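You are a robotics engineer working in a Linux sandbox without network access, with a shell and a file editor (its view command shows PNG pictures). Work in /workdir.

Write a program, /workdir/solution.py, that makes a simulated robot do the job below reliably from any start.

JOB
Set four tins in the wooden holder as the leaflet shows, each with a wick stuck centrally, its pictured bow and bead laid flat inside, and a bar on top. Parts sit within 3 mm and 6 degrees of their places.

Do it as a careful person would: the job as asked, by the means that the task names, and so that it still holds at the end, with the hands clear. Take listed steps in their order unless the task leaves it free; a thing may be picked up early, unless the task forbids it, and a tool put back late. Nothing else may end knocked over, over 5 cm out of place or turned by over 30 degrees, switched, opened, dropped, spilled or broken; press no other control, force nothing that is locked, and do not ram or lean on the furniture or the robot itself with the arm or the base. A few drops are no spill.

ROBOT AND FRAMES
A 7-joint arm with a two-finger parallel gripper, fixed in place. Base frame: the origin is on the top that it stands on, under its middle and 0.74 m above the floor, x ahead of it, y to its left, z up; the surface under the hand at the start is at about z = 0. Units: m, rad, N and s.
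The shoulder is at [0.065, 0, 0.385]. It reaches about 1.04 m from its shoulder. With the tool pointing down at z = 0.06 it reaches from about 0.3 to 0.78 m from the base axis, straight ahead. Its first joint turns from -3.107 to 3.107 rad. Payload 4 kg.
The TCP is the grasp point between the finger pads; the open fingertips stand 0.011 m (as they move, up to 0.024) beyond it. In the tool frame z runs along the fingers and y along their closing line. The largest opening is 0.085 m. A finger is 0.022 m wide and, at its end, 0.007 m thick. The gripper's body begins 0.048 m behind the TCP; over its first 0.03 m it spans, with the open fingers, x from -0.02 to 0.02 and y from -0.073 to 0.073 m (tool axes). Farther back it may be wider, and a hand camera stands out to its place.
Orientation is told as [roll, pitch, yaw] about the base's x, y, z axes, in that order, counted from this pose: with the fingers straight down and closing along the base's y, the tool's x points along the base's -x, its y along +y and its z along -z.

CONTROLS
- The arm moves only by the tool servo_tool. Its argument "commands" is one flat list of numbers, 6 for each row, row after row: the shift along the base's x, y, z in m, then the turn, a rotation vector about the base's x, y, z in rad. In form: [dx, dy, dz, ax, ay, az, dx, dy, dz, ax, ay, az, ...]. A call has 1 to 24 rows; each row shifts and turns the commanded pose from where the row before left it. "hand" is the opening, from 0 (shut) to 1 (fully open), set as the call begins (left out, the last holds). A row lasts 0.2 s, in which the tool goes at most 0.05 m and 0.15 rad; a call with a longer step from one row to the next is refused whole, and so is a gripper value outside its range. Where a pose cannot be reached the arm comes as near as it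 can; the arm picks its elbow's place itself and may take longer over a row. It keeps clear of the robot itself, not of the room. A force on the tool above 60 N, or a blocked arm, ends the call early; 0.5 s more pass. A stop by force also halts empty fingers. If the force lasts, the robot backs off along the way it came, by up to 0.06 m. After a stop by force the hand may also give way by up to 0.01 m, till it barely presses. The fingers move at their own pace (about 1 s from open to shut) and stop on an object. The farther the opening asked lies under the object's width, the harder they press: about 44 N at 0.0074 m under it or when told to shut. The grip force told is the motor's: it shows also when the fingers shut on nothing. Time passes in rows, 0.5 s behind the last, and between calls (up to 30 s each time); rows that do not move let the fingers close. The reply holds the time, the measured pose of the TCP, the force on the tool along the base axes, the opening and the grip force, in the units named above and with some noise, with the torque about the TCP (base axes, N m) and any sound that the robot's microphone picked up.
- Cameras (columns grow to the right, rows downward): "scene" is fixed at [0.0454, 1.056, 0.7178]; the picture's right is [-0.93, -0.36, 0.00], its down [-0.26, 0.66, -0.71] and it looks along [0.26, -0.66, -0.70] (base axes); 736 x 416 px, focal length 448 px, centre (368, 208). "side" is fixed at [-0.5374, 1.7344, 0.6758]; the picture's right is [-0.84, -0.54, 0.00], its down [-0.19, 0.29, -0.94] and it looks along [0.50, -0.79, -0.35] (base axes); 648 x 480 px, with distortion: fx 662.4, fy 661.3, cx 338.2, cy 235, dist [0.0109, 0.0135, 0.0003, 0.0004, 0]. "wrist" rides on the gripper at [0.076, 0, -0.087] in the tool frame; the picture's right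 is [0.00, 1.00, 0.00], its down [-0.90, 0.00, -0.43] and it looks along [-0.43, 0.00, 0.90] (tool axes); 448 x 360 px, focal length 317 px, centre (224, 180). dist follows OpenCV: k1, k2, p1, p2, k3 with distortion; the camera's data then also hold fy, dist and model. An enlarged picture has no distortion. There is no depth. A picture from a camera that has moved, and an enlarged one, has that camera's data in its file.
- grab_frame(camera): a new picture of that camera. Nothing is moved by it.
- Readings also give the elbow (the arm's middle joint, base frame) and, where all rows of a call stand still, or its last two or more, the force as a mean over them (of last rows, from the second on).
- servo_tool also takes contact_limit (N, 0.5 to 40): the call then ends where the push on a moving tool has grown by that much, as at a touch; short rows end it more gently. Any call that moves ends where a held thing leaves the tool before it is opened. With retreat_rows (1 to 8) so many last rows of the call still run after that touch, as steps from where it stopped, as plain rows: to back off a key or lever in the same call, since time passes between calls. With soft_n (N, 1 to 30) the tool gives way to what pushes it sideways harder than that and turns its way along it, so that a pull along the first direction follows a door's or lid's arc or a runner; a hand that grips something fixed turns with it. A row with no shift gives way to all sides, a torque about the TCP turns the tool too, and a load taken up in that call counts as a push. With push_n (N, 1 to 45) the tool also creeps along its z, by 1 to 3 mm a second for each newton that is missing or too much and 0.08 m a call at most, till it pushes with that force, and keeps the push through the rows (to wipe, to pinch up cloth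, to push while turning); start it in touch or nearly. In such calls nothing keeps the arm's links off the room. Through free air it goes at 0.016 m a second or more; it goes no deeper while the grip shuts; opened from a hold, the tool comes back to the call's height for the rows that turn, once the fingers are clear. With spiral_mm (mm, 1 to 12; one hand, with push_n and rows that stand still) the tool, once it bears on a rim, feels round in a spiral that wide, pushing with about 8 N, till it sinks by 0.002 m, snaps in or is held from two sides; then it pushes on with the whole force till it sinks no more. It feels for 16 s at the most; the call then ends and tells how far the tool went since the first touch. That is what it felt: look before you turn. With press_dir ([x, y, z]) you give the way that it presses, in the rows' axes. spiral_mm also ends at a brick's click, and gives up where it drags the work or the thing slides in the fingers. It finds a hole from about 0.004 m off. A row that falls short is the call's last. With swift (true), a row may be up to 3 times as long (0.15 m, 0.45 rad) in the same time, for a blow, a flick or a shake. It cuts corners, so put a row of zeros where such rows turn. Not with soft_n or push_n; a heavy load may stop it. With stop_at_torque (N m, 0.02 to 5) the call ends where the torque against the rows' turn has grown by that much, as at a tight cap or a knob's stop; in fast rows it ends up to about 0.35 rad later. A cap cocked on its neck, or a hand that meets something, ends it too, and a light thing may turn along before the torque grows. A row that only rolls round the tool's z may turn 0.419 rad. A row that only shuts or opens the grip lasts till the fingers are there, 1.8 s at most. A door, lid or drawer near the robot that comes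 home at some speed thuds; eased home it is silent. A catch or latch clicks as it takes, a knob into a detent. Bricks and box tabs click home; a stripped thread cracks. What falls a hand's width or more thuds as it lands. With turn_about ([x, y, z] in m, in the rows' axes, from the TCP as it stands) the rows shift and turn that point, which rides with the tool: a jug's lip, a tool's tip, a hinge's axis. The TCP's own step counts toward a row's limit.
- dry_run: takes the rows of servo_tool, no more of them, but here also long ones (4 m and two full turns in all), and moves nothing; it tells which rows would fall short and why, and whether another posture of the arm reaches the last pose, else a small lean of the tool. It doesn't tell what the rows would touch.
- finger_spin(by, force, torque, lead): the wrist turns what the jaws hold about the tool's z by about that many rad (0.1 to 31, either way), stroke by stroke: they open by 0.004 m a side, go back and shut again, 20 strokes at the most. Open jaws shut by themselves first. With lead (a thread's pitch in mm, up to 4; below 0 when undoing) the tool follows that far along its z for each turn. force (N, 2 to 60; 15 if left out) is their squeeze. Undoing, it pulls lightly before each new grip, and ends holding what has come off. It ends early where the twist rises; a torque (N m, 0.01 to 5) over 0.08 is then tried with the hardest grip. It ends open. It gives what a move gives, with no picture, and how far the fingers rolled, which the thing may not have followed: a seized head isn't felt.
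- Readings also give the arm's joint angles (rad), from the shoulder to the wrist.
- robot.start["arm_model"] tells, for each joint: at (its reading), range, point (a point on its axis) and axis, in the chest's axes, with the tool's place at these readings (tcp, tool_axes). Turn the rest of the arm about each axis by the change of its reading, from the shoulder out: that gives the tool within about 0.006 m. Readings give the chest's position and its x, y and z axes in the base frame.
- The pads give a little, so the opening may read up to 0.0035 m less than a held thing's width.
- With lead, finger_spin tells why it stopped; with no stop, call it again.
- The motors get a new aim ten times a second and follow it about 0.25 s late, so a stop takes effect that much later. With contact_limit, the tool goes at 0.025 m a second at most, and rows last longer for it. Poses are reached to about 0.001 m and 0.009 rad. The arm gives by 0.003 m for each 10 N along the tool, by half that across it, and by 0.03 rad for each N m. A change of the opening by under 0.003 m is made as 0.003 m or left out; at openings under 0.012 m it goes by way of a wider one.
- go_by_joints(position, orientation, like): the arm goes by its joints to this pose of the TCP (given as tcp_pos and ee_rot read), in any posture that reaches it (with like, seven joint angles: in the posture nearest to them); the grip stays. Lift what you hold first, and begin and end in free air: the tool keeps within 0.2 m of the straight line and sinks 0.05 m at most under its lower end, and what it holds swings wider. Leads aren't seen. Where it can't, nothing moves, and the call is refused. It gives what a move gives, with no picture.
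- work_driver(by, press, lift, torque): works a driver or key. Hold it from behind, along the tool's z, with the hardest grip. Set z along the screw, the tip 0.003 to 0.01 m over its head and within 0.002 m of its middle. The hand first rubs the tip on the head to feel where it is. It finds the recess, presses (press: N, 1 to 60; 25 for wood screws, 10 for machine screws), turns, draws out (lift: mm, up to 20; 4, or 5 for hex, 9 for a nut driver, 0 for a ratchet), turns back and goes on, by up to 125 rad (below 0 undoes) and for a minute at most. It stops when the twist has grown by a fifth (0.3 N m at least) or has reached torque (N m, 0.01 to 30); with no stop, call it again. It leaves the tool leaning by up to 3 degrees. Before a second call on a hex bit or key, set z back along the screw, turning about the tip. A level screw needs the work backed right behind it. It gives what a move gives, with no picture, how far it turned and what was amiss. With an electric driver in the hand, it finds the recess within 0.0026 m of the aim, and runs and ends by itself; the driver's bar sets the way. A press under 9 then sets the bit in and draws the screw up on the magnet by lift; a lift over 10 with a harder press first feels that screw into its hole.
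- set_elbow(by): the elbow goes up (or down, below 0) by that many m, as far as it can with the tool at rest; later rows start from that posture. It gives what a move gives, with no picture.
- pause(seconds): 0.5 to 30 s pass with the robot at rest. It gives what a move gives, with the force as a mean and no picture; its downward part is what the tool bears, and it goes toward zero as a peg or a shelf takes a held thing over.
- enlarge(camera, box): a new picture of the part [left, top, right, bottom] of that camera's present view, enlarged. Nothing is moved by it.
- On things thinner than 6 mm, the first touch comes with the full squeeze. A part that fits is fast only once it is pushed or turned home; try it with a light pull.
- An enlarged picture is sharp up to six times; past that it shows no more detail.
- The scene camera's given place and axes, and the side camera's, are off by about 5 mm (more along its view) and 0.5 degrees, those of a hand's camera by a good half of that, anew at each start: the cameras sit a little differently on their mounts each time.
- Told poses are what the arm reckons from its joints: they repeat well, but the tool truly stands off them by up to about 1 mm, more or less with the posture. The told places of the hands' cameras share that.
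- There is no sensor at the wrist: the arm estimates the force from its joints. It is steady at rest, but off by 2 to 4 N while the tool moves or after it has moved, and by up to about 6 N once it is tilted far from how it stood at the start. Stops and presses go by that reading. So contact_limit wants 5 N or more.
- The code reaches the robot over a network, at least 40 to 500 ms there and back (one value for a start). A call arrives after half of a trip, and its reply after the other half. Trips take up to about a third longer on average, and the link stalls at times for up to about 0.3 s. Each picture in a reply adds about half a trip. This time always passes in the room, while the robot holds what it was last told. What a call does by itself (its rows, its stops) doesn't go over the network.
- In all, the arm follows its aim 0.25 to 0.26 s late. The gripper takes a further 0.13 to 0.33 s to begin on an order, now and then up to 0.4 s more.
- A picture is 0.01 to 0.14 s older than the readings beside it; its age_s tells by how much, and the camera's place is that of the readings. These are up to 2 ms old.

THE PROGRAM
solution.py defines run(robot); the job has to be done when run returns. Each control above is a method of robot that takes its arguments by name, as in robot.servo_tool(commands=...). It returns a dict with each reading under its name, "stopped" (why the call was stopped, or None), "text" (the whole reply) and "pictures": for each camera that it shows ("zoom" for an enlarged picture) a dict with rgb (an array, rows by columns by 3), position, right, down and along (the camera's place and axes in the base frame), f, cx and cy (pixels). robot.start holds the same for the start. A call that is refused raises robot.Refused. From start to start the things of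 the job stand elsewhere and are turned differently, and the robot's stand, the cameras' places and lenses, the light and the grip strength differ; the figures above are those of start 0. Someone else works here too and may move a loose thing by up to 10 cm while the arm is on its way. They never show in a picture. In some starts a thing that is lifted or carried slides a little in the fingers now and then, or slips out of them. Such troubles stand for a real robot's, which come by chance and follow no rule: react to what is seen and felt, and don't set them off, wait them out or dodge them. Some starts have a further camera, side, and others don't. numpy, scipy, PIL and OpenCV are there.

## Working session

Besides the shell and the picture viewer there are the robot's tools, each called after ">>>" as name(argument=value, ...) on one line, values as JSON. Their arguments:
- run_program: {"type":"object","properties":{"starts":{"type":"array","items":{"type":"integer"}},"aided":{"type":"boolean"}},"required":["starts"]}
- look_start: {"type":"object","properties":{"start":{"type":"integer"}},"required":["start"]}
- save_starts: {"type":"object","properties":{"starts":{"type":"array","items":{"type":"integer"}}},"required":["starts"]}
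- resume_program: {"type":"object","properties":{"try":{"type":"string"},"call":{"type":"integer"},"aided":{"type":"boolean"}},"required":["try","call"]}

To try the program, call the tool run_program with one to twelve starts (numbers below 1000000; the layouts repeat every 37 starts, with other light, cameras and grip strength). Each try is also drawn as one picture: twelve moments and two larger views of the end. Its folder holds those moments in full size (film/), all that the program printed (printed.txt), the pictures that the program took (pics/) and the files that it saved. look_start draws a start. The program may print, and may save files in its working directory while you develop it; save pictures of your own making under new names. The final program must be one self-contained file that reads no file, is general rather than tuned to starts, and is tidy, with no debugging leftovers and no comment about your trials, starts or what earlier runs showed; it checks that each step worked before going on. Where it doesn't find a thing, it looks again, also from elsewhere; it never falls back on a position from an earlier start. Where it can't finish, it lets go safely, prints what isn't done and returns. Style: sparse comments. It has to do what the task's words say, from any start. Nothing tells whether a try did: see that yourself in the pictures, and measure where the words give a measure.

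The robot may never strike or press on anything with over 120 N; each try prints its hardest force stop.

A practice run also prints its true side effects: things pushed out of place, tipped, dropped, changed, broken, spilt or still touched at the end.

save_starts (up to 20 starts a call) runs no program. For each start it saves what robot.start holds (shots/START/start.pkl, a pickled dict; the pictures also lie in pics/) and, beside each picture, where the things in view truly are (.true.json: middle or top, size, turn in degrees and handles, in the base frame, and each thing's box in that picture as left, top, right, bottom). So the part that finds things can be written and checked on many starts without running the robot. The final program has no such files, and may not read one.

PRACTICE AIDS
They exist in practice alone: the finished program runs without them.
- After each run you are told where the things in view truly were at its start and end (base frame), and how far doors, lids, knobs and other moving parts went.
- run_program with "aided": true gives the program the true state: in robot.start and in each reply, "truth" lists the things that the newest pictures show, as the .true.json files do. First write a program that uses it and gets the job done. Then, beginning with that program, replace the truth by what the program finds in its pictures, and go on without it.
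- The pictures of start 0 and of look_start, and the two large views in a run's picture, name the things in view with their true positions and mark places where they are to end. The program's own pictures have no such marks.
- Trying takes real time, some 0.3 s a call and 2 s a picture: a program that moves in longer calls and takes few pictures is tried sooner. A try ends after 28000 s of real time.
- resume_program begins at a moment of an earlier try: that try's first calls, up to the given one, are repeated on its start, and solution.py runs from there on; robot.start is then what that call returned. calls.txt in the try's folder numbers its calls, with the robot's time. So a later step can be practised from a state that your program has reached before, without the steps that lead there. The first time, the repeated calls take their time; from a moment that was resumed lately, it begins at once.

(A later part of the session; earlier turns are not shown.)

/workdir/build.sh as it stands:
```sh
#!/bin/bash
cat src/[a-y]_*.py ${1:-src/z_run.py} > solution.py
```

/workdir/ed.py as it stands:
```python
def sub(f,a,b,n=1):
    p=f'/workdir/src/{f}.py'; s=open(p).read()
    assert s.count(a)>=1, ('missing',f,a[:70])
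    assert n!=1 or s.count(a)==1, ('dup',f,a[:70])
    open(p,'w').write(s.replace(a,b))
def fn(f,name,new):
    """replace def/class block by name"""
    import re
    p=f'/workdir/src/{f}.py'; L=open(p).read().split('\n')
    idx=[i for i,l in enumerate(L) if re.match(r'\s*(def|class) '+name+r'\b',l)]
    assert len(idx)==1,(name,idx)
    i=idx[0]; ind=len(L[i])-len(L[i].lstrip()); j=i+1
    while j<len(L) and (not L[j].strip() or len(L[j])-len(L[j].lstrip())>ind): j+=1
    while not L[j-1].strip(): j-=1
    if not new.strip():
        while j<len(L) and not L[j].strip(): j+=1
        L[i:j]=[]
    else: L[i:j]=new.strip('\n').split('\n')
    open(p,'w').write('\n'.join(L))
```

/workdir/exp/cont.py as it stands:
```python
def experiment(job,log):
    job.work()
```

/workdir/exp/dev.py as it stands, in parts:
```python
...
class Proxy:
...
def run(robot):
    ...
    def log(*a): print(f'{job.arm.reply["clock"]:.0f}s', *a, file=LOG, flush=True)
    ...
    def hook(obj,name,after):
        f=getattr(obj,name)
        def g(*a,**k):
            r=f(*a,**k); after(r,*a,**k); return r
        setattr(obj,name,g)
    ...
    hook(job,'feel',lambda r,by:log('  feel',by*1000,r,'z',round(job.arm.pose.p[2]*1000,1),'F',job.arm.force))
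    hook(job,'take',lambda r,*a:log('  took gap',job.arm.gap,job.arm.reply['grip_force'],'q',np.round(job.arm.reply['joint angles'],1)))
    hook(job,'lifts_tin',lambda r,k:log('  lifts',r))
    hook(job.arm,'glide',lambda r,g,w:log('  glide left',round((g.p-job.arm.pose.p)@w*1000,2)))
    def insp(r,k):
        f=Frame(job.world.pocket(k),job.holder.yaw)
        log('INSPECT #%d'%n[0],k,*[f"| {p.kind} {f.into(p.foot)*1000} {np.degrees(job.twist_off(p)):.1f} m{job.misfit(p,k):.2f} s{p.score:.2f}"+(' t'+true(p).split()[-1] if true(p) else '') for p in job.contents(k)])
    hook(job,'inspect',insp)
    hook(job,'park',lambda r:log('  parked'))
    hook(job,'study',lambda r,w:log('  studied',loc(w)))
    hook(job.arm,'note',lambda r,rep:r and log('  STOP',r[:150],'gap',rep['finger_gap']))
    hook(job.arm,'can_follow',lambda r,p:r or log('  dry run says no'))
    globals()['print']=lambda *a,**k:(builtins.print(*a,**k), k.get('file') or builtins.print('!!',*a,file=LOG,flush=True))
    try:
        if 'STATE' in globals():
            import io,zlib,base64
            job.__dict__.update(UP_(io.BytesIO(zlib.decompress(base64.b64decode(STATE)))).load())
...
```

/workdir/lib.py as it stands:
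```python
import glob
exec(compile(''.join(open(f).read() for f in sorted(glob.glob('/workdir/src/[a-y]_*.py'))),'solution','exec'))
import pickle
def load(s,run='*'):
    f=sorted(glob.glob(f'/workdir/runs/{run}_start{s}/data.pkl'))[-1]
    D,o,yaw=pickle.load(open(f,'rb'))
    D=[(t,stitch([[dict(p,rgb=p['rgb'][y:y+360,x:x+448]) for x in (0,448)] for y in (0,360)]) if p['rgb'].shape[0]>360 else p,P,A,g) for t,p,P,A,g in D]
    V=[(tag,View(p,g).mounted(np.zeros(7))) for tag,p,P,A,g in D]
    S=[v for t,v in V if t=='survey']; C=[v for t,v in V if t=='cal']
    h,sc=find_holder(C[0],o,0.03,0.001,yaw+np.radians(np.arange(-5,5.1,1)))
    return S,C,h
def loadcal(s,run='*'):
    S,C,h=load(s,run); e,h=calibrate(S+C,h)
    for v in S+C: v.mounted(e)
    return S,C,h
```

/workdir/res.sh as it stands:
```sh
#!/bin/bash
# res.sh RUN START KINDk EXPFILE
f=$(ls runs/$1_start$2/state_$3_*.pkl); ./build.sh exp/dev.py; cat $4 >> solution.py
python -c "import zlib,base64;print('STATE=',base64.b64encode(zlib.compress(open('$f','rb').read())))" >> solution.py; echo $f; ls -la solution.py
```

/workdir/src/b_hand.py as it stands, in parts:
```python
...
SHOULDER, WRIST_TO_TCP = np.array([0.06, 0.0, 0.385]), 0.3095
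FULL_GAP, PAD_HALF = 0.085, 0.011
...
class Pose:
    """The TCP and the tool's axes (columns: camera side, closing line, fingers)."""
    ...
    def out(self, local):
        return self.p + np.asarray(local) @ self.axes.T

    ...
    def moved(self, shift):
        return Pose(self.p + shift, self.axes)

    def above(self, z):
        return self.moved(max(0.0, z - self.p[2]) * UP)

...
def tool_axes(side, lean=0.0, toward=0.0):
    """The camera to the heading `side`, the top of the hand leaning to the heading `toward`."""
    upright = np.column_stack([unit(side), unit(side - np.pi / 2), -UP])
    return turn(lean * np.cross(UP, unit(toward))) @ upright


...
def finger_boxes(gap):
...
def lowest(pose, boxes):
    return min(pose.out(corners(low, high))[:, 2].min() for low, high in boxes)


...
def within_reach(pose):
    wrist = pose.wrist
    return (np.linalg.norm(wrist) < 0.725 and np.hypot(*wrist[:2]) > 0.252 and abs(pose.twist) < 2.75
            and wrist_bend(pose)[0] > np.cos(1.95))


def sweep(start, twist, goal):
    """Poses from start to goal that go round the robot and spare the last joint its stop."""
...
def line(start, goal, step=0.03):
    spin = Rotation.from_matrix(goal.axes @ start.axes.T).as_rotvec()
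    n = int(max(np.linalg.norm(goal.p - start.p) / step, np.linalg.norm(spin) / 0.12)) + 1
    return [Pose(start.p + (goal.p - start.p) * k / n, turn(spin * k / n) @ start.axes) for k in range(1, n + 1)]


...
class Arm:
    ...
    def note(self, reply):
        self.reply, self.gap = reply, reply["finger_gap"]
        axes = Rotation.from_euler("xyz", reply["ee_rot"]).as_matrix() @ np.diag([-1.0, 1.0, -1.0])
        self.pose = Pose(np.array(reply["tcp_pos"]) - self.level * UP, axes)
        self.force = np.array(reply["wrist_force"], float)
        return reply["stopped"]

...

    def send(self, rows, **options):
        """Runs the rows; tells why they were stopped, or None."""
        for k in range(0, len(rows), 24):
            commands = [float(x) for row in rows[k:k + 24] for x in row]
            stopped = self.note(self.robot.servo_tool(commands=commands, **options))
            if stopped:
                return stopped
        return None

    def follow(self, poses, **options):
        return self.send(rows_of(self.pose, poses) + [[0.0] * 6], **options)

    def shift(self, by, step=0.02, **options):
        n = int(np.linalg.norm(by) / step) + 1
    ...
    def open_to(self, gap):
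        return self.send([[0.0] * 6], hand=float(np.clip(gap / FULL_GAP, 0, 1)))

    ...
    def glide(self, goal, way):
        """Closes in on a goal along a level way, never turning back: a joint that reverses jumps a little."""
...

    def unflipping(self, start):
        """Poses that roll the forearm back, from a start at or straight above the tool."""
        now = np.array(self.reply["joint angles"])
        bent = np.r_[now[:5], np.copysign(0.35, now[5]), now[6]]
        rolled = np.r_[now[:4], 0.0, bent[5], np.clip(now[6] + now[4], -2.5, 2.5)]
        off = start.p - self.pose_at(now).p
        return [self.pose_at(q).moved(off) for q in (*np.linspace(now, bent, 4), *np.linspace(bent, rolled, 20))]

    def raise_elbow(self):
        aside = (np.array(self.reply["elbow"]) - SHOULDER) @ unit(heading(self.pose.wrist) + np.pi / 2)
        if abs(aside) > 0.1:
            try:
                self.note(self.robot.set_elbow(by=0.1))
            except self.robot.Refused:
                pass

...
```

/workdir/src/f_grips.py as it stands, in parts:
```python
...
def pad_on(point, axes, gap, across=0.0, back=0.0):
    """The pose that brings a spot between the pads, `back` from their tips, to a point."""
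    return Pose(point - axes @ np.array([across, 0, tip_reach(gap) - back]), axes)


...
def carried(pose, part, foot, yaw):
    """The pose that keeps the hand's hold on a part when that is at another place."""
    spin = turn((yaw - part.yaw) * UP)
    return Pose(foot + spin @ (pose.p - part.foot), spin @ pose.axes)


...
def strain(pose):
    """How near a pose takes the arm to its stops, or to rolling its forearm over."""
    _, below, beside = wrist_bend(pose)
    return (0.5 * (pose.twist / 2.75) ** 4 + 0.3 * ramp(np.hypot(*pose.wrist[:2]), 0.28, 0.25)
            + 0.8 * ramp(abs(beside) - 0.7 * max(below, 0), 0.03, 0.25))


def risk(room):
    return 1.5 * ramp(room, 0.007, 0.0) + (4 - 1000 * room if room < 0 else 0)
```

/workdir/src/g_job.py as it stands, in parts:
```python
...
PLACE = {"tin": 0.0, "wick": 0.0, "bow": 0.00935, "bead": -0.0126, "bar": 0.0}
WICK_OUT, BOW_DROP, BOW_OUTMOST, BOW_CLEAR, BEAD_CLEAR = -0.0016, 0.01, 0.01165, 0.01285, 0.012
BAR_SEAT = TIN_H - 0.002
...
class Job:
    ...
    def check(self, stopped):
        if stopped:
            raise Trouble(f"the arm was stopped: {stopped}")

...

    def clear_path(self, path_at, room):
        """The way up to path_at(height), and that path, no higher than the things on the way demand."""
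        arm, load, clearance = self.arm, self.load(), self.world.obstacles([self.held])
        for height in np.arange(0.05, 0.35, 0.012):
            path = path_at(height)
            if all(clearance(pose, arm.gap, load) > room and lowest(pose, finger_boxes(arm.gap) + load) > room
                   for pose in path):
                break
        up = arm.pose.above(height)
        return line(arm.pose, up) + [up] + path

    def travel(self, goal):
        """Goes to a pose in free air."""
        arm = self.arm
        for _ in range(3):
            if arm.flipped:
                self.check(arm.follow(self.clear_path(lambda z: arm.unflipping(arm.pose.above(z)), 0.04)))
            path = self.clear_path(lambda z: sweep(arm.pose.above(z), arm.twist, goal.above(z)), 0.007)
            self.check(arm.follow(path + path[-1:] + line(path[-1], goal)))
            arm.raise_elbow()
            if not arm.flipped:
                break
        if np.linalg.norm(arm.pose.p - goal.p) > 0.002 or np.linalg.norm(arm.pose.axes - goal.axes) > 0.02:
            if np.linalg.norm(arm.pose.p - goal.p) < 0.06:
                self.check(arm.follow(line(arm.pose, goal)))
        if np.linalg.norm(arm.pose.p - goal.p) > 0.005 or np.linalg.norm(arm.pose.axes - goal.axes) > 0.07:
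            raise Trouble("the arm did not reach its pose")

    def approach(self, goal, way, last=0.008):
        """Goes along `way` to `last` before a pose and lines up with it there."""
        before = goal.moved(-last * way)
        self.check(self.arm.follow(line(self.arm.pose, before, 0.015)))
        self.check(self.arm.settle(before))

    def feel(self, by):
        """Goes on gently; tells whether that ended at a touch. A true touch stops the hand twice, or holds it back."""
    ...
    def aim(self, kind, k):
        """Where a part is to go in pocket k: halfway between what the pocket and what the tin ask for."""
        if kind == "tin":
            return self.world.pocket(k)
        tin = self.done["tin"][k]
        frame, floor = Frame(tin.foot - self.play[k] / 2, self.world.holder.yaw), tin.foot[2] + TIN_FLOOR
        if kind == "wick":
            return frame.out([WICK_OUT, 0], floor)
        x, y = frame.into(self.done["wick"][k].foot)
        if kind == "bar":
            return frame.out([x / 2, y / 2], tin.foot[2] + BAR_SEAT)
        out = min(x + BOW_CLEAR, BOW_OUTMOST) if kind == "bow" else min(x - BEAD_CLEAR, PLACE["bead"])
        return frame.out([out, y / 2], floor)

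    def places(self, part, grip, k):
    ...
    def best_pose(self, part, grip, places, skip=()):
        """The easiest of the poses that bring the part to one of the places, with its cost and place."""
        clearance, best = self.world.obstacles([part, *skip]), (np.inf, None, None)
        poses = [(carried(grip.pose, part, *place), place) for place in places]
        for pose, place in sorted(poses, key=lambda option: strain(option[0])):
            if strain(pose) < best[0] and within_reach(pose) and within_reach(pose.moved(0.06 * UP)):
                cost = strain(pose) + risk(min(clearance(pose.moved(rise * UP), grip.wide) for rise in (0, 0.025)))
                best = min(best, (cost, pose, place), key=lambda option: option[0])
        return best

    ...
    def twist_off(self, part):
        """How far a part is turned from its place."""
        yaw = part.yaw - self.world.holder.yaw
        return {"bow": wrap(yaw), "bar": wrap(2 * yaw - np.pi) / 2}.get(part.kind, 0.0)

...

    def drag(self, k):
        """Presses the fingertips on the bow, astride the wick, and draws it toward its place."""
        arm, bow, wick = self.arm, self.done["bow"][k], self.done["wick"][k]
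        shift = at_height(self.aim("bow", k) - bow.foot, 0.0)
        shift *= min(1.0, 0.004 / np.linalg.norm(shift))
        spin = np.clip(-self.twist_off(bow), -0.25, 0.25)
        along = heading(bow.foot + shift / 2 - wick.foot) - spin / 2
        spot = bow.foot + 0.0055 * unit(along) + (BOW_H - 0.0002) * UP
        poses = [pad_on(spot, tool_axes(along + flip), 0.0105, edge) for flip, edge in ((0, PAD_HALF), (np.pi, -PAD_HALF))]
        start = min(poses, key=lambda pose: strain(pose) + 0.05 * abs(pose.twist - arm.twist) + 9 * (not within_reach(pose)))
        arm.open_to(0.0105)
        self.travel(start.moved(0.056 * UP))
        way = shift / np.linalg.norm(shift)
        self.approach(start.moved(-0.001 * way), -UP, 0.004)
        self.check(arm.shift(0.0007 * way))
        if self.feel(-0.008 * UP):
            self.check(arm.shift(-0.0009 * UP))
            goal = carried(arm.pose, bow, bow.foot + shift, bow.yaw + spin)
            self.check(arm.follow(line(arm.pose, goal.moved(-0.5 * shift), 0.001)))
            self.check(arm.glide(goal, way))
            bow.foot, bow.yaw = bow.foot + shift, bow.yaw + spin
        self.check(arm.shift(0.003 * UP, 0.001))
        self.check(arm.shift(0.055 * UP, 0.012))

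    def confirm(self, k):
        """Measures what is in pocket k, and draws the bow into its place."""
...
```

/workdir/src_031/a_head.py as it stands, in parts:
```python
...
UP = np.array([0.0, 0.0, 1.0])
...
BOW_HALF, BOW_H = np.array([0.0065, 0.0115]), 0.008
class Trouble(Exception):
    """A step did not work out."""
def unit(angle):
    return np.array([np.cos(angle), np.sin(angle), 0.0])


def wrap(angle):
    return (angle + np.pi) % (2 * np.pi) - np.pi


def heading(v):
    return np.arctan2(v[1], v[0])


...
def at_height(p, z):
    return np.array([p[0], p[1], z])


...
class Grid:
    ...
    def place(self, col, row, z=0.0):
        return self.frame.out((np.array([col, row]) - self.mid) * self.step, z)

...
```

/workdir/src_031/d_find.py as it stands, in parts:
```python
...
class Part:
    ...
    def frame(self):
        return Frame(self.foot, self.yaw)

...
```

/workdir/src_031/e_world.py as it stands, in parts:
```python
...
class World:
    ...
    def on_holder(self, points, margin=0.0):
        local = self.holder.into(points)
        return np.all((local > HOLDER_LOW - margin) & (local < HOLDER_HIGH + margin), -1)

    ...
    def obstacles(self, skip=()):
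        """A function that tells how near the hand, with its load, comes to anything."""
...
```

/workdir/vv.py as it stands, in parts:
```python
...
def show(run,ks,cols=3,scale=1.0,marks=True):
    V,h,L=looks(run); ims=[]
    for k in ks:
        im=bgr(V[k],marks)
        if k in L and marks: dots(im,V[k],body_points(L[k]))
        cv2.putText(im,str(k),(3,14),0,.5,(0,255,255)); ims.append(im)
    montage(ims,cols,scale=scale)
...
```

```bash
cd /workdir && python - <<'E'
from ed import *
fn('b_hand','pose_at','')
fn('b_hand','unflipping','''
    def unflip(self):
        """Rolls the forearm back; the tool swings out a little and returns to its pose."""
        q = self.reply["joint angles"]
        like = [heading(self.pose.wrist), q[1], 0.0, q[3], 0.0, -q[5], wrap(self.twist)]
        try:
            return self.note(self.robot.go_by_joints(position=list(self.reply["tcp_pos"]), orientation=list(self.reply["ee_rot"]),
                                                     like=[float(x) for x in like]))
        except self.robot.Refused:
            return None
''')
fn('b_hand','send','''
    def send(self, rows, **options):
        """Runs the rows, as far as the arm can follow them; tells why they were stopped, or None."""
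        for batch in (np.array(rows[k:k + 24], float) for k in range(0, len(rows), 24)):
            goal = self.pose.p + batch[:, :3].sum(0)
            stopped = self.note(self.robot.servo_tool(commands=batch.ravel().tolist(), **options))
            if stopped or np.linalg.norm(goal - self.pose.p) > 0.02:
                return stopped
        return None

    def at(self, goal, distance, angle):
        return np.linalg.norm(self.pose.p - goal.p) < distance and np.linalg.norm(self.pose.axes - goal.axes) < 1.41 * angle
''')
fn('g_job','clear_path','''
    def fly(self, goal):
        """Goes to a pose no higher than the things on the way demand."""
        arm, load, clearance = self.arm, self.load(), self.world.obstacles([self.held])
        for height in np.arange(min(arm.pose.p[2], goal.p[2], 0.33), 0.34, 0.012):
            up, over = arm.pose.above(height), goal.above(height)
            path = sweep(up, arm.twist, over)
            if all(clearance(pose, arm.gap, load) > 0.007 and lowest(pose, finger_boxes(arm.gap) + load) > 0.008
                   for pose in path):
                break
        self.check(arm.follow(line(arm.pose, up) + [up] + path + [over] + line(over, goal)))
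        arm.raise_elbow()
''')
fn('g_job','travel','''
    def travel(self, goal):
        arm, bearing = self.arm, heading(self.world.holder.origin - SHOULDER)
        for _ in range(3):
            if arm.flipped:
                self.fly(Pose(at_height(SHOULDER + 0.37 * unit(bearing), 0.2), tool_axes(bearing + np.clip(arm.twist, -2.5, 2.5))))
                self.check(arm.unflip())
            self.fly(goal)
            if arm.at(goal, 0.06, 0.3) and not arm.at(goal, 0.002, 0.015):
                self.check(arm.follow(line(arm.pose, goal)))
            if arm.at(goal, 0.005, 0.05) and not arm.flipped:
                break
        if not arm.at(goal, 0.005, 0.05):
            raise Trouble("the arm did not reach its pose")
''')
s=open('exp/dev.py').read()
s=s.replace("    hook(job,'park',","    hook(job.arm,'unflip',lambda r:log('  UNFLIP',job.arm.reply['joint angles']))\n    hook(job,'park',")
import re
s=re.sub(r"arm_model=\{.*?\]\]\},","",s)
open('exp/dev.py','w').write(s)
E
grep -n "robot.start=" exp/dev.py | cut -c1-200; ./res.sh 032 0 bow0 exp/cont.py
```

```text
26:        robot.start=dict(robot.r.start,pictures={'wrist':dict(rgb=np.zeros((360,448,3)),f=316.9,cx=224.,cy=180.)})
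runs/032_start0/state_bow0_487.pkl
-rw-r--r-- 1 agent agent 598238 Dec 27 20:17 solution.py
```

>>> resume_program(try="032_start0", call=487, aided=true)

```text
start 0: the program ran to its end; ended at 1345 s after 446 calls; force stops 0; side effects: none; picture: runs/036_start0/film.png
truly, at the start (base frame, m): unwicked tin middle [0.212, 0.672, 0.013], turned -129.0 degrees; tabbed wick middle [0.19, 0.301, 0.027], turned -136.0 degrees; puffy black bow middle [0.251, 0.247, 0.008], turned -80.0 degrees; large yellow bead middle [0.209, 0.201, 0.011], turned -90.0 degrees; wick bar middle [0.468, 0.701, 0.006], turned 145.0 degrees; unwicked tin middle [0.073, 0.474, 0.013], turned 24.0 degrees; tabbed wick middle [0.37, 0.261, 0.027], turned 70.0 degrees; puffy red bow middle [0.167, 0.247, 0.008], turned -105.0 degrees; large green bead middle [0.293, 0.201, 0.011], turned -90.0 degrees; wick bar middle [0.348, 0.554, 0.006], turned -97.0 degrees; unwicked tin middle [0.39, 0.443, 0.013], turned 142.0 degrees; tabbed wick middle [0.391, 0.089, 0.027], turned -164.0 degrees; puffy blue bow middle [0.293, 0.247, 0.008], turned -90.0 degrees; large pink bead middle [0.167, 0.201, 0.011], turned -90.0 degrees; wick bar middle [0.25, 0.568, 0.006], turned 98.0 degrees; unwicked tin middle [0.072, 0.671, 0.013], turned -63.0 degrees
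truly, at the end (base frame, m): unwicked tin middle [0.281, 0.357, 0.019], turned -144.0 degrees; tabbed wick middle [0.28, 0.357, 0.035], turned -113.0 degrees; puffy black bow middle [0.396, 0.321, 0.004], turned -30.0 degrees; large yellow bead middle [0.209, 0.201, 0.011], turned -90.0 degrees; wick bar middle [0.468, 0.701, 0.006], turned 145.0 degrees; unwicked tin middle [0.282, 0.443, 0.019], turned -6.0 degrees; tabbed wick middle [0.28, 0.443, 0.035], turned 115.0 degrees; puffy red bow middle [0.167, 0.247, 0.008], turned -105.0 degrees; large green bead middle [0.293, 0.201, 0.011], turned -90.0 degrees; wick bar middle [0.348, 0.554, 0.006], turned -97.0 degrees; unwicked tin middle [0.189, 0.357, 0.019], turned 158.0 degrees; tabbed wick middle [0.188, 0.443, 0.035], turned -88.0 degrees; puffy blue bow middle [0.202, 0.443, 0.013], turned -90.0 degrees; large pink bead middle [0.167, 0.201, 0.011], turned -90.0 degrees; wick bar middle [0.25, 0.568, 0.006], turned 98.0 degrees; unwicked tin middle [0.19, 0.443, 0.019], turned -78.0 degrees
Stopping: bow 2 could not be put in
Not done: bow 2, bow 3, bow 4, bead 1, bead 2, bead 3, bead 4, bar 1, bar 2, bar 3, bar 4
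real 238
```

```bash
cd /workdir && ./lg 036 0 | grep -v "feel.*False" | cut -c1-200
```

```text
678s PLAN 0 bow [ 57.1 -153.13 4. ] yaw 0.2 sc 0.85 cost 0.0 DTrue RFalse lean [ 0. -0. 0.] twist -0.83 w 0.032
698s UNFLIP [1.119, 0.454, -0.044, 2.053, 0.031, 0.634, 1.279]
705s look #0 bow [ 57.2 -153.45 4. ] yaw 0.1 sc 0.92 d [ 0.1 -0.31] -0.1 TRUE [ 57.12 -153.56 8. ] yaw -0 tilt 0
717s took gap 0.0229 16.3 q [ 1. 0.8 0.3 2.3 -0.9 0.2 0. ]
723s look #1 tin [-45.58 42.49 6. ] yaw -0.0 sc 1.00 d [ 0.58 -0.55] 0.0 TRUE [-46.79 42.49 19. ] yaw 12 tilt 0
723s look #2 bow [-34.25 42.9 72.2 ] yaw -0.1 sc 0.88 d [0.26 0.05] -0.2 TRUE [-34.79 42.48 76. ] yaw -0 tilt 0
741s INSPECT #4 0 | tin [0.08 0.36] 0.0 m0.12 s1.00 t0 | wick [-1.49 0.53] 0.0 m0.53 s1.00 t0 | bow [10.18 0.75] 2.1 m0.57 s0.93 t6
756s feel [-0. -0. -8.] True z 41.5 F [-0.2 -0.1 0.1]
764s glide left 0.29
773s INSPECT #6 0 | tin [ 0.67 -0.14] 0.0 m0.23 s1.00 t0 | wick [-1.02 -0.29] 0.0 m0.57 s1.00 t0 | bow [12.07 0.54] -0.2 m1.02 s0.94 t0
788s feel [-0. -0. -8.] True z 40.4 F [-0.1 3.6 2.2]
791s glide left -0.61
801s INSPECT #8 0 | tin [ 0.63 -0.09] 0.0 m0.21 s1.00 t0 | wick [-1.03 -0.24] 0.0 m0.56 s1.00 t0 | bow [12.38 -0.94] 0.2 m1.14 s0.93 t0
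818s feel [-0. -0. -8.] True z 40.3 F [-0.4 1.2 1.5]
823s glide left 0.06
833s INSPECT #10 0 | tin [ 0.27 -0.09] 0.0 m0.09 s1.00 t0 | wick [-1.4 -0.23] 0.0 m0.56 s1.00 t0 | bow [11.63 -0.06] 0.1 m0.87 s0.93 t0
833s PLAN 1 bow [ 15.37 -153.3 4. ] yaw 9.8 sc 0.81 cost 0.0 DFalse RFalse lean [ 0. -0. 0.] twist -0.76 w 0.032
840s look #11 bow [ 15.22 -153.5 4. ] yaw 10.2 sc 0.95 d [-0.14 -0.2 ] 0.3 TRUE [ 15.12 -153.54 8. ] yaw 10 tilt 0
851s took gap 0.0229 17.0 q [ 0.9 0.7 -0. 2.3 0.1 0.1 -0.8]
862s parked
862s PLAN 1 bow [160. -80. 0.] yaw 60.0 sc 0.95 cost 0.0 DFalse RFalse lean [ 0. -0. 0.] twist 0.29 w 0.032
866s look #12 bow [160.3 -78.76 0. ] yaw 60.1 sc 0.95 d [0.3 1.24] 0.1 TRUE [160.15 -78.61 4. ] yaw 60 tilt 0
876s took gap 0.0229 17.1 q [ 0.5 0.9 -0.3 1.8 0.5 0.5 -0.2]
885s parked
885s PLAN 1 bow [160. -80. 0.] yaw 60.0 sc 0.95 cost 0.0 DFalse RFalse lean [ 0. -0. 0.] twist 0.29 w 0.032
889s look #13 bow [159.82 -79.56 0. ] yaw 59.6 sc 0.95 d [-0.18 0.44] -0.4 TRUE [160.15 -79.61 4. ] yaw 60 tilt 0
899s took gap 0.0229 16.6 q [ 0.5 0.9 -0.3 1.8 0.5 0.5 -0.2]
909s parked
909s PLAN 1 bow [160. -80. 0.] yaw 60.0 sc 0.95 cost 0.0 DFalse RFalse lean [ 0. -0. 0.] twist 0.29 w 0.032
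912s look #14 bow [159.51 -78.96 0. ] yaw 60.3 sc 0.95 d [-0.49 1.04] 0.3 TRUE [160.15 -78.61 4. ] yaw 60 tilt 0
926s took gap 0.0229 16.5 q [ 0.5 0.9 -0.3 1.8 0.5 0.5 -0.2]
936s parked
936s PLAN 1 bow [160. -80. 0.] yaw 60.0 sc 0.95 cost 0.0 DFalse RFalse lean [ 0. -0. 0.] twist 0.29 w 0.032
940s look #15 bow [160.02 -79.38 0. ] yaw 59.6 sc 0.96 d [0.02 0.62] -0.4 TRUE [160.15 -79.61 4. ] yaw 60 tilt 0
952s took gap 0.0229 16.5 q [ 0.5 0.9 -0.3 1.8 0.5 0.5 -0.2]
962s parked
962s PLAN 1 bow [160. -80. 0.] yaw 60.0 sc 0.96 cost 0.0 DFalse RFalse lean [ 0. -0. 0.] twist 0.29 w 0.032
965s look #16 bow [159.72 -79.48 0. ] yaw 59.6 sc 0.95 d [-0.28 0.52] -0.4 TRUE [160.15 -79.61 4. ] yaw 60 tilt 0
975s took gap 0.0229 17.0 q [ 0.5 0.9 -0.3 1.8 0.5 0.5 -0.2]
986s parked
986s PLAN 1 bow [160. -80. 0.] yaw 60.0 sc 0.95 cost 0.0 DFalse RFalse lean [ 0. -0. 0.] twist 0.29 w 0.032
990s look #17 bow [160.16 -79.79 0. ] yaw 60.1 sc 0.95 d [0.16 0.21] 0.1 TRUE [160.15 -79.61 4. ] yaw 60 tilt 0
1002s took gap 0.0229 16.8 q [ 0.5 0.9 -0.3 1.8 0.5 0.5 -0.2]
1014s parked
1014s PLAN 1 bow [160. -80. 0.] yaw 60.0 sc 0.95 cost 0.0 DFalse RFalse lean [ 0. -0. 0.] twist 0.29 w 0.032
1018s look #18 bow [160.19 -79.17 0. ] yaw 59.9 sc 0.95 d [0.19 0.83] -0.1 TRUE [160.15 -78.61 4. ] yaw 60 tilt 0
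1028s took gap 0.0229 17.3 q [ 0.5 0.9 -0.3 1.8 0.6 0.5 -0.2]
1038s parked
1038s PLAN 1 bow [160. -80. 0.] yaw 60.0 sc 0.95 cost 0.0 DFalse RFalse lean [ 0. -0. 0.] twist 0.29 w 0.032
1041s look #19 bow [159.52 -79.89 0. ] yaw 59.8 sc 0.95 d [-0.48 0.11] -0.2 TRUE [160.15 -79.61 4. ] yaw 60 tilt 0
1054s took gap 0.0229 16.5 q [ 0.5 0.9 -0.3 1.8 0.6 0.5 -0.2]
1064s parked
1064s PLAN 1 bow [160. -80. 0.] yaw 60.0 sc 0.95 cost 0.0 DFalse RFalse lean [ 0. -0. 0.] twist 0.29 w 0.032
1068s look #20 bow [160.16 -79.49 0. ] yaw 60.2 sc 0.95 d [0.16 0.51] 0.3 TRUE [160.15 -79.61 4. ] yaw 60 tilt 0
1078s took gap 0.0229 16.9 q [ 0.5 0.9 -0.3 1.8 0.5 0.5 -0.2]
1087s parked
1087s PLAN 1 bow [160. -80. 0.] yaw 60.0 sc 0.95 cost 0.0 DFalse RFalse lean [ 0. -0. 0.] twist 0.29 w 0.032
1091s look #21 bow [160.77 -79.48 0. ] yaw 59.6 sc 0.95 d [0.77 0.52] -0.4 TRUE [161.15 -79.61 4. ] yaw 60 tilt 0
1104s took gap 0.0229 16.5 q [ 0.5 0.9 -0.3 1.8 0.6 0.5 -0.2]
1115s parked
1115s PLAN 1 bow [160. -80. 0.] yaw 60.0 sc 0.95 cost 0.0 DFalse RFalse lean [ 0. -0. 0.] twist 0.29 w 0.032
1118s look #22 bow [160.27 -79.97 0. ] yaw 59.9 sc 0.95 d [0.27 0.03] -0.1 TRUE [160.15 -79.61 4. ] yaw 60 tilt 0
1130s took gap 0.0229 16.6 q [ 0.5 0.9 -0.3 1.8 0.5 0.5 -0.2]
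1139s parked
1139s PLAN 1 bow [160. -80. 0.] yaw 60.0 sc 0.95 cost 0.0 DFalse RFalse lean [ 0. -0. 0.] twist 0.29 w 0.032
1143s look #23 bow [160.78 -79.78 0. ] yaw 60.0 sc 0.95 d [0.78 0.22] -0.0 TRUE [161.15 -79.61 4. ] yaw 60 tilt 0
1154s took gap 0.0229 17.4 q [ 0.5 0.9 -0.3 1.8 0.6 0.5 -0.2]
1166s parked
1166s PLAN 1 bow [160. -80. 0.] yaw 60.0 sc 0.95 cost 0.0 DFalse RFalse lean [ 0. -0. 0.] twist 0.29 w 0.032
1169s look #24 bow [159.77 -80.7 0. ] yaw 60.0 sc 0.95 d [-0.23 -0.7 ] 0.0 TRUE [160.15 -80.61 4. ] yaw 60 tilt 0
1180s took gap 0.0229 16.4 q [ 0.5 0.9 -0.3 1.8 0.6 0.5 -0.2]
1190s parked
1190s PLAN 1 bow [160. -80. 0.] yaw 60.0 sc 0.95 cost 0.0 DFalse RFalse lean [ 0. -0. 0.] twist 0.29 w 0.032
1194s look #25 bow [160.09 -79.34 0. ] yaw 60.3 sc 0.95 d [0.09 0.66] 0.3 TRUE [160.15 -79.61 4. ] yaw 60 tilt 0
1206s took gap 0.0229 16.6 q [ 0.5 0.9 -0.3 1.8 0.5 0.5 -0.2]
1215s parked
1215s PLAN 1 bow [160. -80. 0.] yaw 60.0 sc 0.95 cost 0.0 DFalse RFalse lean [ 0. -0. 0.] twist 0.29 w 0.032
1219s look #26 bow [159.23 -79.51 0. ] yaw 60.0 sc 0.95 d [-0.77 0.49] 0.0 TRUE [159.15 -79.61 4. ] yaw 60 tilt 0
1228s took gap 0.0229 16.8 q [ 0.5 0.9 -0.3 1.8 0.6 0.5 -0.2]
1238s parked
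1238s PLAN 1 bow [160. -80. 0.] yaw 60.0 sc 0.95 cost 0.0 DFalse RFalse lean [ 0. -0. 0.] twist 0.29 w 0.032
1241s look #27 bow [160.01 -79.61 0. ] yaw 59.9 sc 0.95 d [0.01 0.39] -0.0 TRUE [160.15 -79.61 4. ] yaw 60 tilt 0
1252s took gap 0.0229 16.4 q [ 0.5 0.9 -0.4 1.8 0.6 0.5 -0.2]
1262s parked
1262s PLAN 1 bow [160. -80. 0.] yaw 60.0 sc 0.95 cost 0.0 DFalse RFalse lean [ 0. -0. 0.] twist 0.29 w 0.032
1265s look #28 bow [159.56 -79.85 0. ] yaw 60.3 sc 0.95 d [-0.44 0.15] 0.3 TRUE [160.15 -79.61 4. ] yaw 60 tilt 0
1277s took gap 0.0229 16.9 q [ 0.5 0.9 -0.3 1.8 0.6 0.5 -0.2]
1286s parked
1286s PLAN 1 bow [160. -80. 0.] yaw 60.0 sc 0.95 cost 0.0 DFalse RFalse lean [ 0. -0. 0.] twist 0.29 w 0.032
1290s look #29 bow [159.5 -79.6 0. ] yaw 59.9 sc 0.95 d [-0.5 0.4] -0.0 TRUE [160.15 -79.61 4. ] yaw 60 tilt 0
1301s took gap 0.0229 16.8 q [ 0.5 0.9 -0.4 1.8 0.6 0.5 -0.2]
1313s parked
1313s PLAN 1 bow [160. -80. 0.] yaw 60.0 sc 0.95 cost 0.0 DFalse RFalse lean [ 0. -0. 0.] twist 0.29 w 0.032
1317s look #30 bow [159.96 -79.27 0. ] yaw 60.1 sc 0.95 d [-0.04 0.73] 0.2 TRUE [160.15 -79.61 4. ] yaw 60 tilt 0
1332s took gap 0.0229 16.7 q [ 0.5 0.9 -0.4 1.8 0.6 0.5 -0.2]
1342s parked
!! Stopping: bow 2 could not be put in
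!! Not done: bow 2, bow 3, bow 4, bead 1, bead 2, bead 3, bead 4, bar 1, bar 2, bar 3, bar 4
!! real 238
```

```bash
cd /workdir && python - <<'E'
from ed import *
sub('g_job','''                cost = strain(pose) + risk(min(clearance(pose.moved(rise * UP), grip.wide) for rise in (0, 0.025)))
''','''                rises = (0.012, 0.03) if part.kind != "tin" and self.world.on_holder(place[0]) else (0, 0.025)
                cost = strain(pose) + risk(min(clearance(pose.moved(rise * UP), grip.wide) for rise in rises))
''')
sub('g_job','-0.0016, 0.01, 0.01165, 0.01285, 0.012','-0.0019, 0.0104, 0.0116, 0.0129, 0.012')
sub('g_job','''        out = min(x + BOW_CLEAR, BOW_OUTMOST) if kind == "bow" else min(x - BEAD_CLEAR, PLACE["bead"])
        return frame.out([out, y / 2], floor)
''','''        if kind == "bead":
            return frame.out([min(x - BEAD_CLEAR, PLACE["bead"]), y / 2], floor)
        return frame.out([min(x + BOW_CLEAR, BOW_OUTMOST), y / 2], floor)
''')
fn('g_job','drag','''
    def drag(self, k):
        """Presses the fingertips on the bow, astride the wick, and draws it toward its place."""
        arm, bow, wick = self.arm, self.done["bow"][k], self.done["wick"][k]
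        shift = at_height(self.aim("bow", k) - bow.foot, 0.0)
        way = shift / np.linalg.norm(shift)
        shift, spin = way * min(0.004, shift @ way), np.clip(-self.twist_off(bow), -0.25, 0.25)
        along = heading(bow.foot + shift / 2 - wick.foot) - spin / 2
        spot = bow.foot + 0.0055 * unit(along) + (BOW_H - 0.0002) * UP
        poses = [pad_on(spot, tool_axes(along + flip), 0.0105, edge) for flip, edge in ((0, PAD_HALF), (np.pi, -PAD_HALF))]
        start = min(poses, key=lambda pose: strain(pose) + 0.05 * abs(pose.twist - arm.twist) + 9 * (not within_reach(pose)))
        arm.open_to(0.0105)
        self.travel(start.moved(0.056 * UP))
        self.approach(start.moved(-0.001 * way), -UP, 0.004)
        self.check(arm.shift(0.0007 * way))
        if self.feel(-0.008 * UP):
            goal = carried(arm.pose, bow, bow.foot + shift, bow.yaw + spin)
            self.check(arm.shift(-0.0009 * UP))
            halfway = Pose(at_height(goal.p - 0.5 * shift, arm.pose.p[2]), goal.axes)
            if abs(spin) > 0.02 or shift @ way > 0.002:
                self.check(arm.follow(line(arm.pose, halfway, 0.001)))
            self.check(arm.glide(goal, way))
            bow.foot, bow.yaw = bow.foot + shift, bow.yaw + spin
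        self.check(arm.shift(0.06 * UP, 0.016))
''')
E
./res.sh 032 0 bow0 exp/cont.py
```

```text
runs/032_start0/state_bow0_487.pkl
-rw-r--r-- 1 agent agent 598437 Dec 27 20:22 solution.py
```

>>> resume_program(try="032_start0", call=487, aided=true)

```text
start 0: the program ran to its end; ended at 1423 s after 464 calls; force stops 0; side effects: none; picture: runs/037_start0/film.png
truly, at the start (base frame, m): unwicked tin middle [0.212, 0.672, 0.013], turned -129.0 degrees; tabbed wick middle [0.19, 0.301, 0.027], turned -136.0 degrees; puffy black bow middle [0.251, 0.247, 0.008], turned -80.0 degrees; large yellow bead middle [0.209, 0.201, 0.011], turned -90.0 degrees; wick bar middle [0.468, 0.701, 0.006], turned 145.0 degrees; unwicked tin middle [0.073, 0.474, 0.013], turned 24.0 degrees; tabbed wick middle [0.37, 0.261, 0.027], turned 70.0 degrees; puffy red bow middle [0.167, 0.247, 0.008], turned -105.0 degrees; large green bead middle [0.293, 0.201, 0.011], turned -90.0 degrees; wick bar middle [0.348, 0.554, 0.006], turned -97.0 degrees; unwicked tin middle [0.39, 0.443, 0.013], turned 142.0 degrees; tabbed wick middle [0.391, 0.089, 0.027], turned -164.0 degrees; puffy blue bow middle [0.293, 0.247, 0.008], turned -90.0 degrees; large pink bead middle [0.167, 0.201, 0.011], turned -90.0 degrees; wick bar middle [0.25, 0.568, 0.006], turned 98.0 degrees; unwicked tin middle [0.072, 0.671, 0.013], turned -63.0 degrees
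truly, at the end (base frame, m): unwicked tin middle [0.281, 0.357, 0.019], turned -145.0 degrees; tabbed wick middle [0.28, 0.357, 0.035], turned -114.0 degrees; puffy black bow middle [0.294, 0.443, 0.013], turned -90.0 degrees; large yellow bead middle [0.209, 0.201, 0.011], turned -90.0 degrees; wick bar middle [0.468, 0.701, 0.006], turned 145.0 degrees; unwicked tin middle [0.282, 0.443, 0.019], turned -6.0 degrees; tabbed wick middle [0.28, 0.443, 0.035], turned 115.0 degrees; puffy red bow middle [0.294, 0.357, 0.013], turned -91.0 degrees; large green bead middle [0.293, 0.201, 0.011], turned -90.0 degrees; wick bar middle [0.348, 0.554, 0.006], turned -97.0 degrees; unwicked tin middle [0.189, 0.357, 0.019], turned 158.0 degrees; tabbed wick middle [0.188, 0.442, 0.035], turned -87.0 degrees; puffy blue bow middle [0.204, 0.444, 0.012], turned -89.0 degrees; large pink bead middle [0.076, 0.38, 0.007], turned 162.0 degrees; wick bar middle [0.25, 0.568, 0.006], turned 98.0 degrees; unwicked tin middle [0.19, 0.443, 0.019], turned -77.0 degrees
bead 1: the bead has slid in the fingers
bead 1: the bead has slid in the fingers
bead 1: the bead has slid in the fingers
Stopping: bead 1 could not be put in
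Not done: bead 1, bead 2, bead 3, bead 4, bar 1, bar 2, bar 3, bar 4
real 292
```

```bash
cd /workdir && ./lg 037 0 | grep -v "feel.*False\|took gap" | cut -c1-220 | head -120
```

```text
678s PLAN 0 bow [ 57.1 -153.13 4. ] yaw 0.2 sc 0.85 cost 0.0 DTrue RFalse lean [ 0. -0. 0.] twist -0.83 w 0.032
698s UNFLIP [1.098, 0.452, -0.065, 2.059, 0.038, 0.625, 1.269]
705s look #0 bow [ 57.15 -153.5 4. ] yaw 0.1 sc 0.92 d [ 0.05 -0.37] -0.1 TRUE [ 57.12 -153.56 8. ] yaw -0 tilt 0
721s look #1 tin [-45.73 42.83 6. ] yaw -0.0 sc 1.00 d [ 0.43 -0.21] 0.0 TRUE [-46.79 42.49 19. ] yaw 12 tilt 0
721s look #2 bow [-34.23 42.9 71.9 ] yaw -0.1 sc 0.86 d [ 0.24 -0.24] -0.1 TRUE [-34.79 42.48 76. ] yaw -0 tilt 0
740s INSPECT #4 0 | tin [0.48 0.34] 0.0 m0.20 s1.00 t0 | wick [-1.07 0.31] 0.0 m0.52 s1.00 t0 | bow [10.99 1.09] -3.4 m0.79 s0.93 t6
755s feel [-0. -0. -8.] True z 41.4 F [-2.2 0.8 -0.1]
760s glide left -1.28
768s INSPECT #6 0 | tin [ 0.54 -0.23] 0.0 m0.19 s1.00 t0 | wick [-1.14 -0.48] 0.0 m0.57 s1.00 t0 | bow [12.4 -0.36] -0.2 m1.11 s0.93 t0
782s feel [-0. -0. -8.] True z 40.5 F [ 0.1 1.3 -1. ]
786s glide left -0.03
794s INSPECT #8 0 | tin [ 0.1 -0.45] 0.0 m0.15 s1.00 t0 | wick [-1.53 -0.56] 0.0 m0.54 s1.00 t0 | bow [11.46 -0.78] -0.4 m0.87 s0.93 t0
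794s PLAN 1 bow [ 15.37 -153.3 4. ] yaw 9.8 sc 0.81 cost 0.0 DTrue RFalse lean [ 0. -0. 0.] twist -0.76 w 0.032
801s look #9 bow [ 15.07 -153.4 4. ] yaw 10.1 sc 0.95 d [-0.3 -0.1] 0.3 TRUE [ 15.12 -153.54 8. ] yaw 10 tilt 0
814s look #10 tin [47.09 42.17 6. ] yaw -0.0 sc 0.98 d [ 0.71 -0.38] 0.0 TRUE [46.21 42.44 19. ] yaw 84 tilt 0
814s look #11 bow [57.84 43.04 71.83] yaw 0.2 sc 0.74 d [ 0.24 -0.03] 0.1 TRUE [58.21 43.44 76. ] yaw -0 tilt 0
835s INSPECT #13 1 | tin [ 0.58 -0.55] 0.0 m0.27 s1.00 t0 | wick [-1.03 0.19] 0.0 m0.59 s1.00 t0 | bow [11. -0.93] -1.0 m0.77 s0.96 t6
848s feel [-0. -0. -8.] True z 41.4 F [-2.1 0.2 0.3]
852s glide left -0.95
860s INSPECT #15 1 | tin [ 0.68 -0.13] 0.0 m0.23 s1.00 t0 | wick [-0.76 0.86] 0.0 m0.58 s1.00 t0 | bow [12.2 0.28] -1.2 m1.05 s0.95 t0
872s feel [-0. -0. -8.] True z 40.5 F [-0.6 1.3 -1.2]
877s glide left -0.07
885s INSPECT #17 1 | tin [ 0.57 -0.19] 0.0 m0.20 s1.00 t0 | wick [-1.08 0.51] 0.0 m0.60 s1.00 t0 | bow [11.92 0.58] -0.1 m0.98 s0.96 t0
899s feel [-0. -0. -8.] True z 40.4 F [-0.2 -0.3 0.3]
902s glide left -0.24
910s INSPECT #19 1 | tin [ 0.28 -0.43] 0.0 m0.17 s1.00 t0 | wick [-1.31 0.28] 0.0 m0.58 s1.00 t0 | bow [11.68 0.11] -0.2 m0.89 s0.95 t0
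910s PLAN 2 bow [ -68.94 -153.01 4. ] yaw -15.0 sc 0.86 cost 0.8 DFalse RFalse lean [ 6. 23. -0.] twist -1.01 w 0.032
921s look #20 bow [ -68.17 -153.65 4. ] yaw -15.0 sc 0.91 d [ 0.77 -0.64] 0.1 TRUE [ -68.88 -153.5 8. ] yaw -15 tilt 0
943s parked
943s PLAN 2 bow [-160. -20. 0.] yaw 90.0 sc 0.91 cost 0.0 DTrue RFalse lean [ 0. -0. 0.] twist 0.04 w 0.032
947s look #21 bow [-159.89 -20.48 0. ] yaw 90.1 sc 0.90 d [ 0.11 -0.48] 0.1 TRUE [-159.82 -20.46 4. ] yaw 90 tilt 0
964s look #22 tin [ 46.7 -43.85 6. ] yaw -0.0 sc 0.99 d [ 0.95 -0.84] 0.0 TRUE [ 45.17 -43.56 19. ] yaw -54 tilt 0
964s look #23 bow [ 56.55 -43.61 71.5 ] yaw 0.0 sc 0.81 d [-0.2 -0.22] -0.2 TRUE [ 56.17 -43.56 76. ] yaw -0 tilt 0
988s INSPECT #25 2 | tin [ 0.53 -0.62] 0.0 m0.27 s1.00 t0 | wick [-0.79 -0.32] 0.0 m0.45 s0.97 t0 | bow [10.65 -0.27] -2.3 m0.62 s0.92 t6
1000s feel [-0. -0. -8.] True z 41.4 F [-3.1 3.1 2.1]
1005s glide left -0.65
1012s INSPECT #27 2 | tin [ 0.16 -0.02] 0.0 m0.05 s1.00 t0 | wick [-0.55 0.12] 0.0 m0.24 s1.00 t0 | bow [12.18 0.14] 1.0 m1.04 s0.91 t0
1024s feel [-0. -0. -8.] True z 40.4 F [-1.7 3. 0.8]
1025s glide left 0.07
1032s INSPECT #29 2 | tin [-0.4 -0.35] 0.0 m0.18 s1.00 t0 | wick [-1.07 -0.02] 0.0 m0.36 s1.00 t0 | bow [11.61 -0.35] 0.7 m0.99 s0.91 t0
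1044s feel [-0. -0. -8.] True z 40.5 F [-1.3 2.1 -0.3]
1050s glide left 0.18
1057s INSPECT #31 2 | tin [-0.51 -0.41] 0.0 m0.22 s1.00 t0 | wick [-1.23 -0.1 ] 0.0 m0.41 s0.98 t0 | bow [11.42 -0.56] 0.5 m0.97 s0.90 t0
1070s feel [-0. -0. -8.] True z 40.7 F [-2. 0.7 1.6]
1075s glide left -0.8
1082s INSPECT #33 2 | tin [-0.55 -0.39] 0.0 m0.22 s1.00 t0 | wick [-1.19 -0.08] 0.0 m0.40 s0.99 t0 | bow [11.44 0.08] 0.3 m0.99 s0.91 t0
1094s feel [-0. -0. -8.] True z 40.5 F [-2.7 0.4 -0.6]
1096s glide left -0.09
1103s INSPECT #35 2 | tin [-0.6 -0.35] 0.0 m0.23 s1.00 t0 | wick [-1.28 -0.06] 0.0 m0.43 s1.00 t0 | bow [11.46 -0.99] -0.6 m1.02 s0.91 t0
1115s feel [-0. -0. -8.] True z 40.5 F [0.3 1.2 0. ]
1122s glide left 0.27
1128s INSPECT #37 2 | tin [-0.66 -0.14] 0.0 m0.22 s1.00 t0 | wick [-1.43 0.19] 0.0 m0.48 s1.00 t0 | bow [11.25 -0.16] -0.8 m0.96 s0.91 t0
1143s feel [-0. -0. -8.] True z 40.5 F [-1. -0.1 0. ]
1149s glide left 0.16
1158s INSPECT #39 2 | tin [-0.65 -0.06] 0.0 m0.22 s1.00 t0 | wick [-1.41 0.18] 0.0 m0.47 s1.00 t0 | bow [11.29 0.04] -1.0 m0.97 s0.91 t0
1170s feel [-0. -0. -8.] True z 40.5 F [-0.3 1.2 -0.7]
1172s glide left -0.13
1178s INSPECT #41 2 | tin [-0.67 -0.13] 0.0 m0.23 s1.00 t0 | wick [-1.32 0.26] 0.0 m0.45 s0.99 t0 | bow [11.32 -0.13] -1.1 m0.98 s0.90 t0
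1178s PLAN 3 bow [ -26.94 -153.27 4. ] yaw 20.3 sc 0.85 cost 0.0 DTrue RFalse lean [ 0. -0. 0.] twist -0.69 w 0.032
1186s look #42 bow [ -26.91 -153.36 4. ] yaw 20.0 sc 0.89 d [ 0.03 -0.09] -0.2 TRUE [ 58.17 -43.56 13. ] yaw -1 tilt 0
1200s look #43 tin [-46.39 -43.86 6. ] yaw -0.0 sc 1.00 d [ 0.1 -0.66] 0.0 TRUE [-46.83 -43.51 19. ] yaw -112 tilt 0
1200s look #44 bow [-35.86 -44.33 71.58] yaw -0.1 sc 0.83 d [ 0.19 -0.44] -0.4 TRUE [-33.79 41.48 13. ] yaw -0 tilt 0
1220s INSPECT #46 3 | tin [-0.21 -0.3 ] 0.0 m0.12 s1.00 t0 | wick [-1.83 -0.14] 0.0 m0.61 s1.00 t0 | bow [11.87 0.15] 0.2 m1.02 s0.90 t0
1232s feel [-0. -0. -8.] True z 40.5 F [-0.3 -0.4 1.4]
1239s glide left -0.21
1245s INSPECT #48 3 | tin [-0.43 -0.02] 0.0 m0.14 s1.00 t0 | wick [-1.77 -0.06] 0.0 m0.59 s1.00 t0 | bow [11.12 0.68] 0.3 m0.88 s0.88 t0
1245s PLAN 0 bead [ -68.78 -199.16 4. ] yaw -158.2 sc 0.88 cost 0.5 DFalse RFalse lean [-7. 13. 0.] twist 2.72 w 0.022
1261s look #49 bead [ -69.37 -198.98 4. ] yaw -158.2 sc 0.96 d [-0.59 0.18] 0.0 TRUE [ -68.9 -199.5 11. ] yaw -0 tilt 0
1284s parked
1284s PLAN 0 bead [-160. -20. 0.] yaw 90.0 sc 0.96 cost 0.17 DTrue RFalse lean [ 5. -0. 0.] twist 0.04 w 0.022
1287s look #50 bead [-160.46 -19.55 0. ] yaw 90.0 sc 0.96 d [-0.46 0.45] 0.0 TRUE [-160.82 -20.46 7. ] yaw -110 tilt 0
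1305s look #51 tin [-45.48 42.09 6. ] yaw -0.0 sc 1.00 d [ 0.42 -0.46] 0.0 TRUE [-45.79 42.49 19. ] yaw 13 tilt 0
1305s look #52 bead [-59.43 42.41 71.21] yaw -1.7 sc 0.73 d [-0.23 -0.56] 0.0 TRUE [-59.79 42.49 78. ] yaw 159 tilt 2
1312s glide left 0.08
1314s feel [-0. -0. -9.] True z 38.0 F [-0.7 0.1 1.2]
1314s look #53 tin [-45.48 41.95 6. ] yaw -0.0 sc 1.00 d [ 0. -0.14] 0.0 TRUE [-45.79 42.49 19. ] yaw 13 tilt 0
1314s look #54 bead [-59.83 43.71 8. ] yaw -1.7 sc 0.31 d [-0.79 -0.06] 0.0 TRUE [-59.79 43.49 15. ] yaw 159 tilt 3
!! bead 1: the bead has slid in the fingers
1329s parked
1329s PLAN 0 bead [-160. -20. 0.] yaw 90.0 sc 0.96 cost 0.17 DTrue RFalse lean [ 5. -0. 0.] twist 0.04 w 0.022
1333s look #55 bead [-159.39 -19.47 0. ] yaw 90.0 sc 0.96 d [0.61 0.53] 0.0 TRUE [-159.82 -20.46 7. ] yaw -109 tilt 0
1349s look #56 tin [-45.45 42.14 6. ] yaw -0.0 sc 1.00 d [0.03 0.18] 0.0 TRUE [-45.79 42.49 19. ] yaw 13 tilt 0
1349s look #57 bead [-59.58 42.25 72.3 ] yaw 2.0 sc 0.69 d [-0.38 -0.09] 0.0 TRUE [-59.79 42.49 80. ] yaw 163 tilt 0
1358s glide left -1.21
1360s feel [-0. -0. -9.] True z 37.5 F [-1.5 0.7 -1.2]
1360s look #58 tin [-45.44 41.93 6. ] yaw -0.0 sc 1.00 d [ 0.01 -0.21] 0.0 TRUE [-45.79 42.49 19. ] yaw 13 tilt 0
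1360s look #59 bead [-59.89 43.44 8. ] yaw 2.0 sc 0.38 d [-0.39 0.1 ] 0.0 TRUE [-59.79 43.49 15. ] yaw 164 tilt 0
!! bead 1: the bead has slid in the fingers
1377s parked
1377s PLAN 0 bead [-160. -20. 0.] yaw 90.0 sc 0.96 cost 0.17 DTrue RFalse lean [ 5. -0. 0.] twist 0.04 w 0.022
1380s look #60 bead [-160.38 -19.73 0. ] yaw 90.0 sc 0.96 d [-0.38 0.27] 0.0 TRUE [-160.82 -20.46 7. ] yaw -108 tilt 0
1394s look #61 tin [-45.56 42.31 6. ] yaw -0.0 sc 1.00 d [-0.12 0.38] 0.0 TRUE [-45.79 42.49 19. ] yaw 13 tilt 0
1394s look #62 bead [-60.24 42.85 71.99] yaw 3.4 sc 0.73 d [-0.56 -0.02] 0.0 TRUE [-60.79 42.49 79. ] yaw 165 tilt 2
1402s glide left -0.05
1404s feel [-0. -0. -9.] True z 37.9 F [-0.9 2.1 -0.6]
1404s look #63 tin [-45.6 42.16 6. ] yaw -0.0 sc 1.00 d [-0.04 -0.15] 0.0 TRUE [-45.79 42.49 19. ] yaw 13 tilt 0
1404s look #64 bead [-59.25 42.63 8. ] yaw 3.4 sc 0.36 d [-0.66 0.16] 0.0 TRUE [-59.79 42.49 15. ] yaw 165 tilt 2
!! bead 1: the bead has slid in the fingers
!! Stopping: bead 1 could not be put in
1421s parked
!! Not done: bead 1, bead 2, bead 3, bead 4, bar 1, bar 2, bar 3, bar 4
!! real 292
```

```bash
cd /workdir && python - <<'E'
from vv import *
show('runs/037_start0',[52,53,54,25,27,48],3,1.0)
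E
```

```text
(no output)
```

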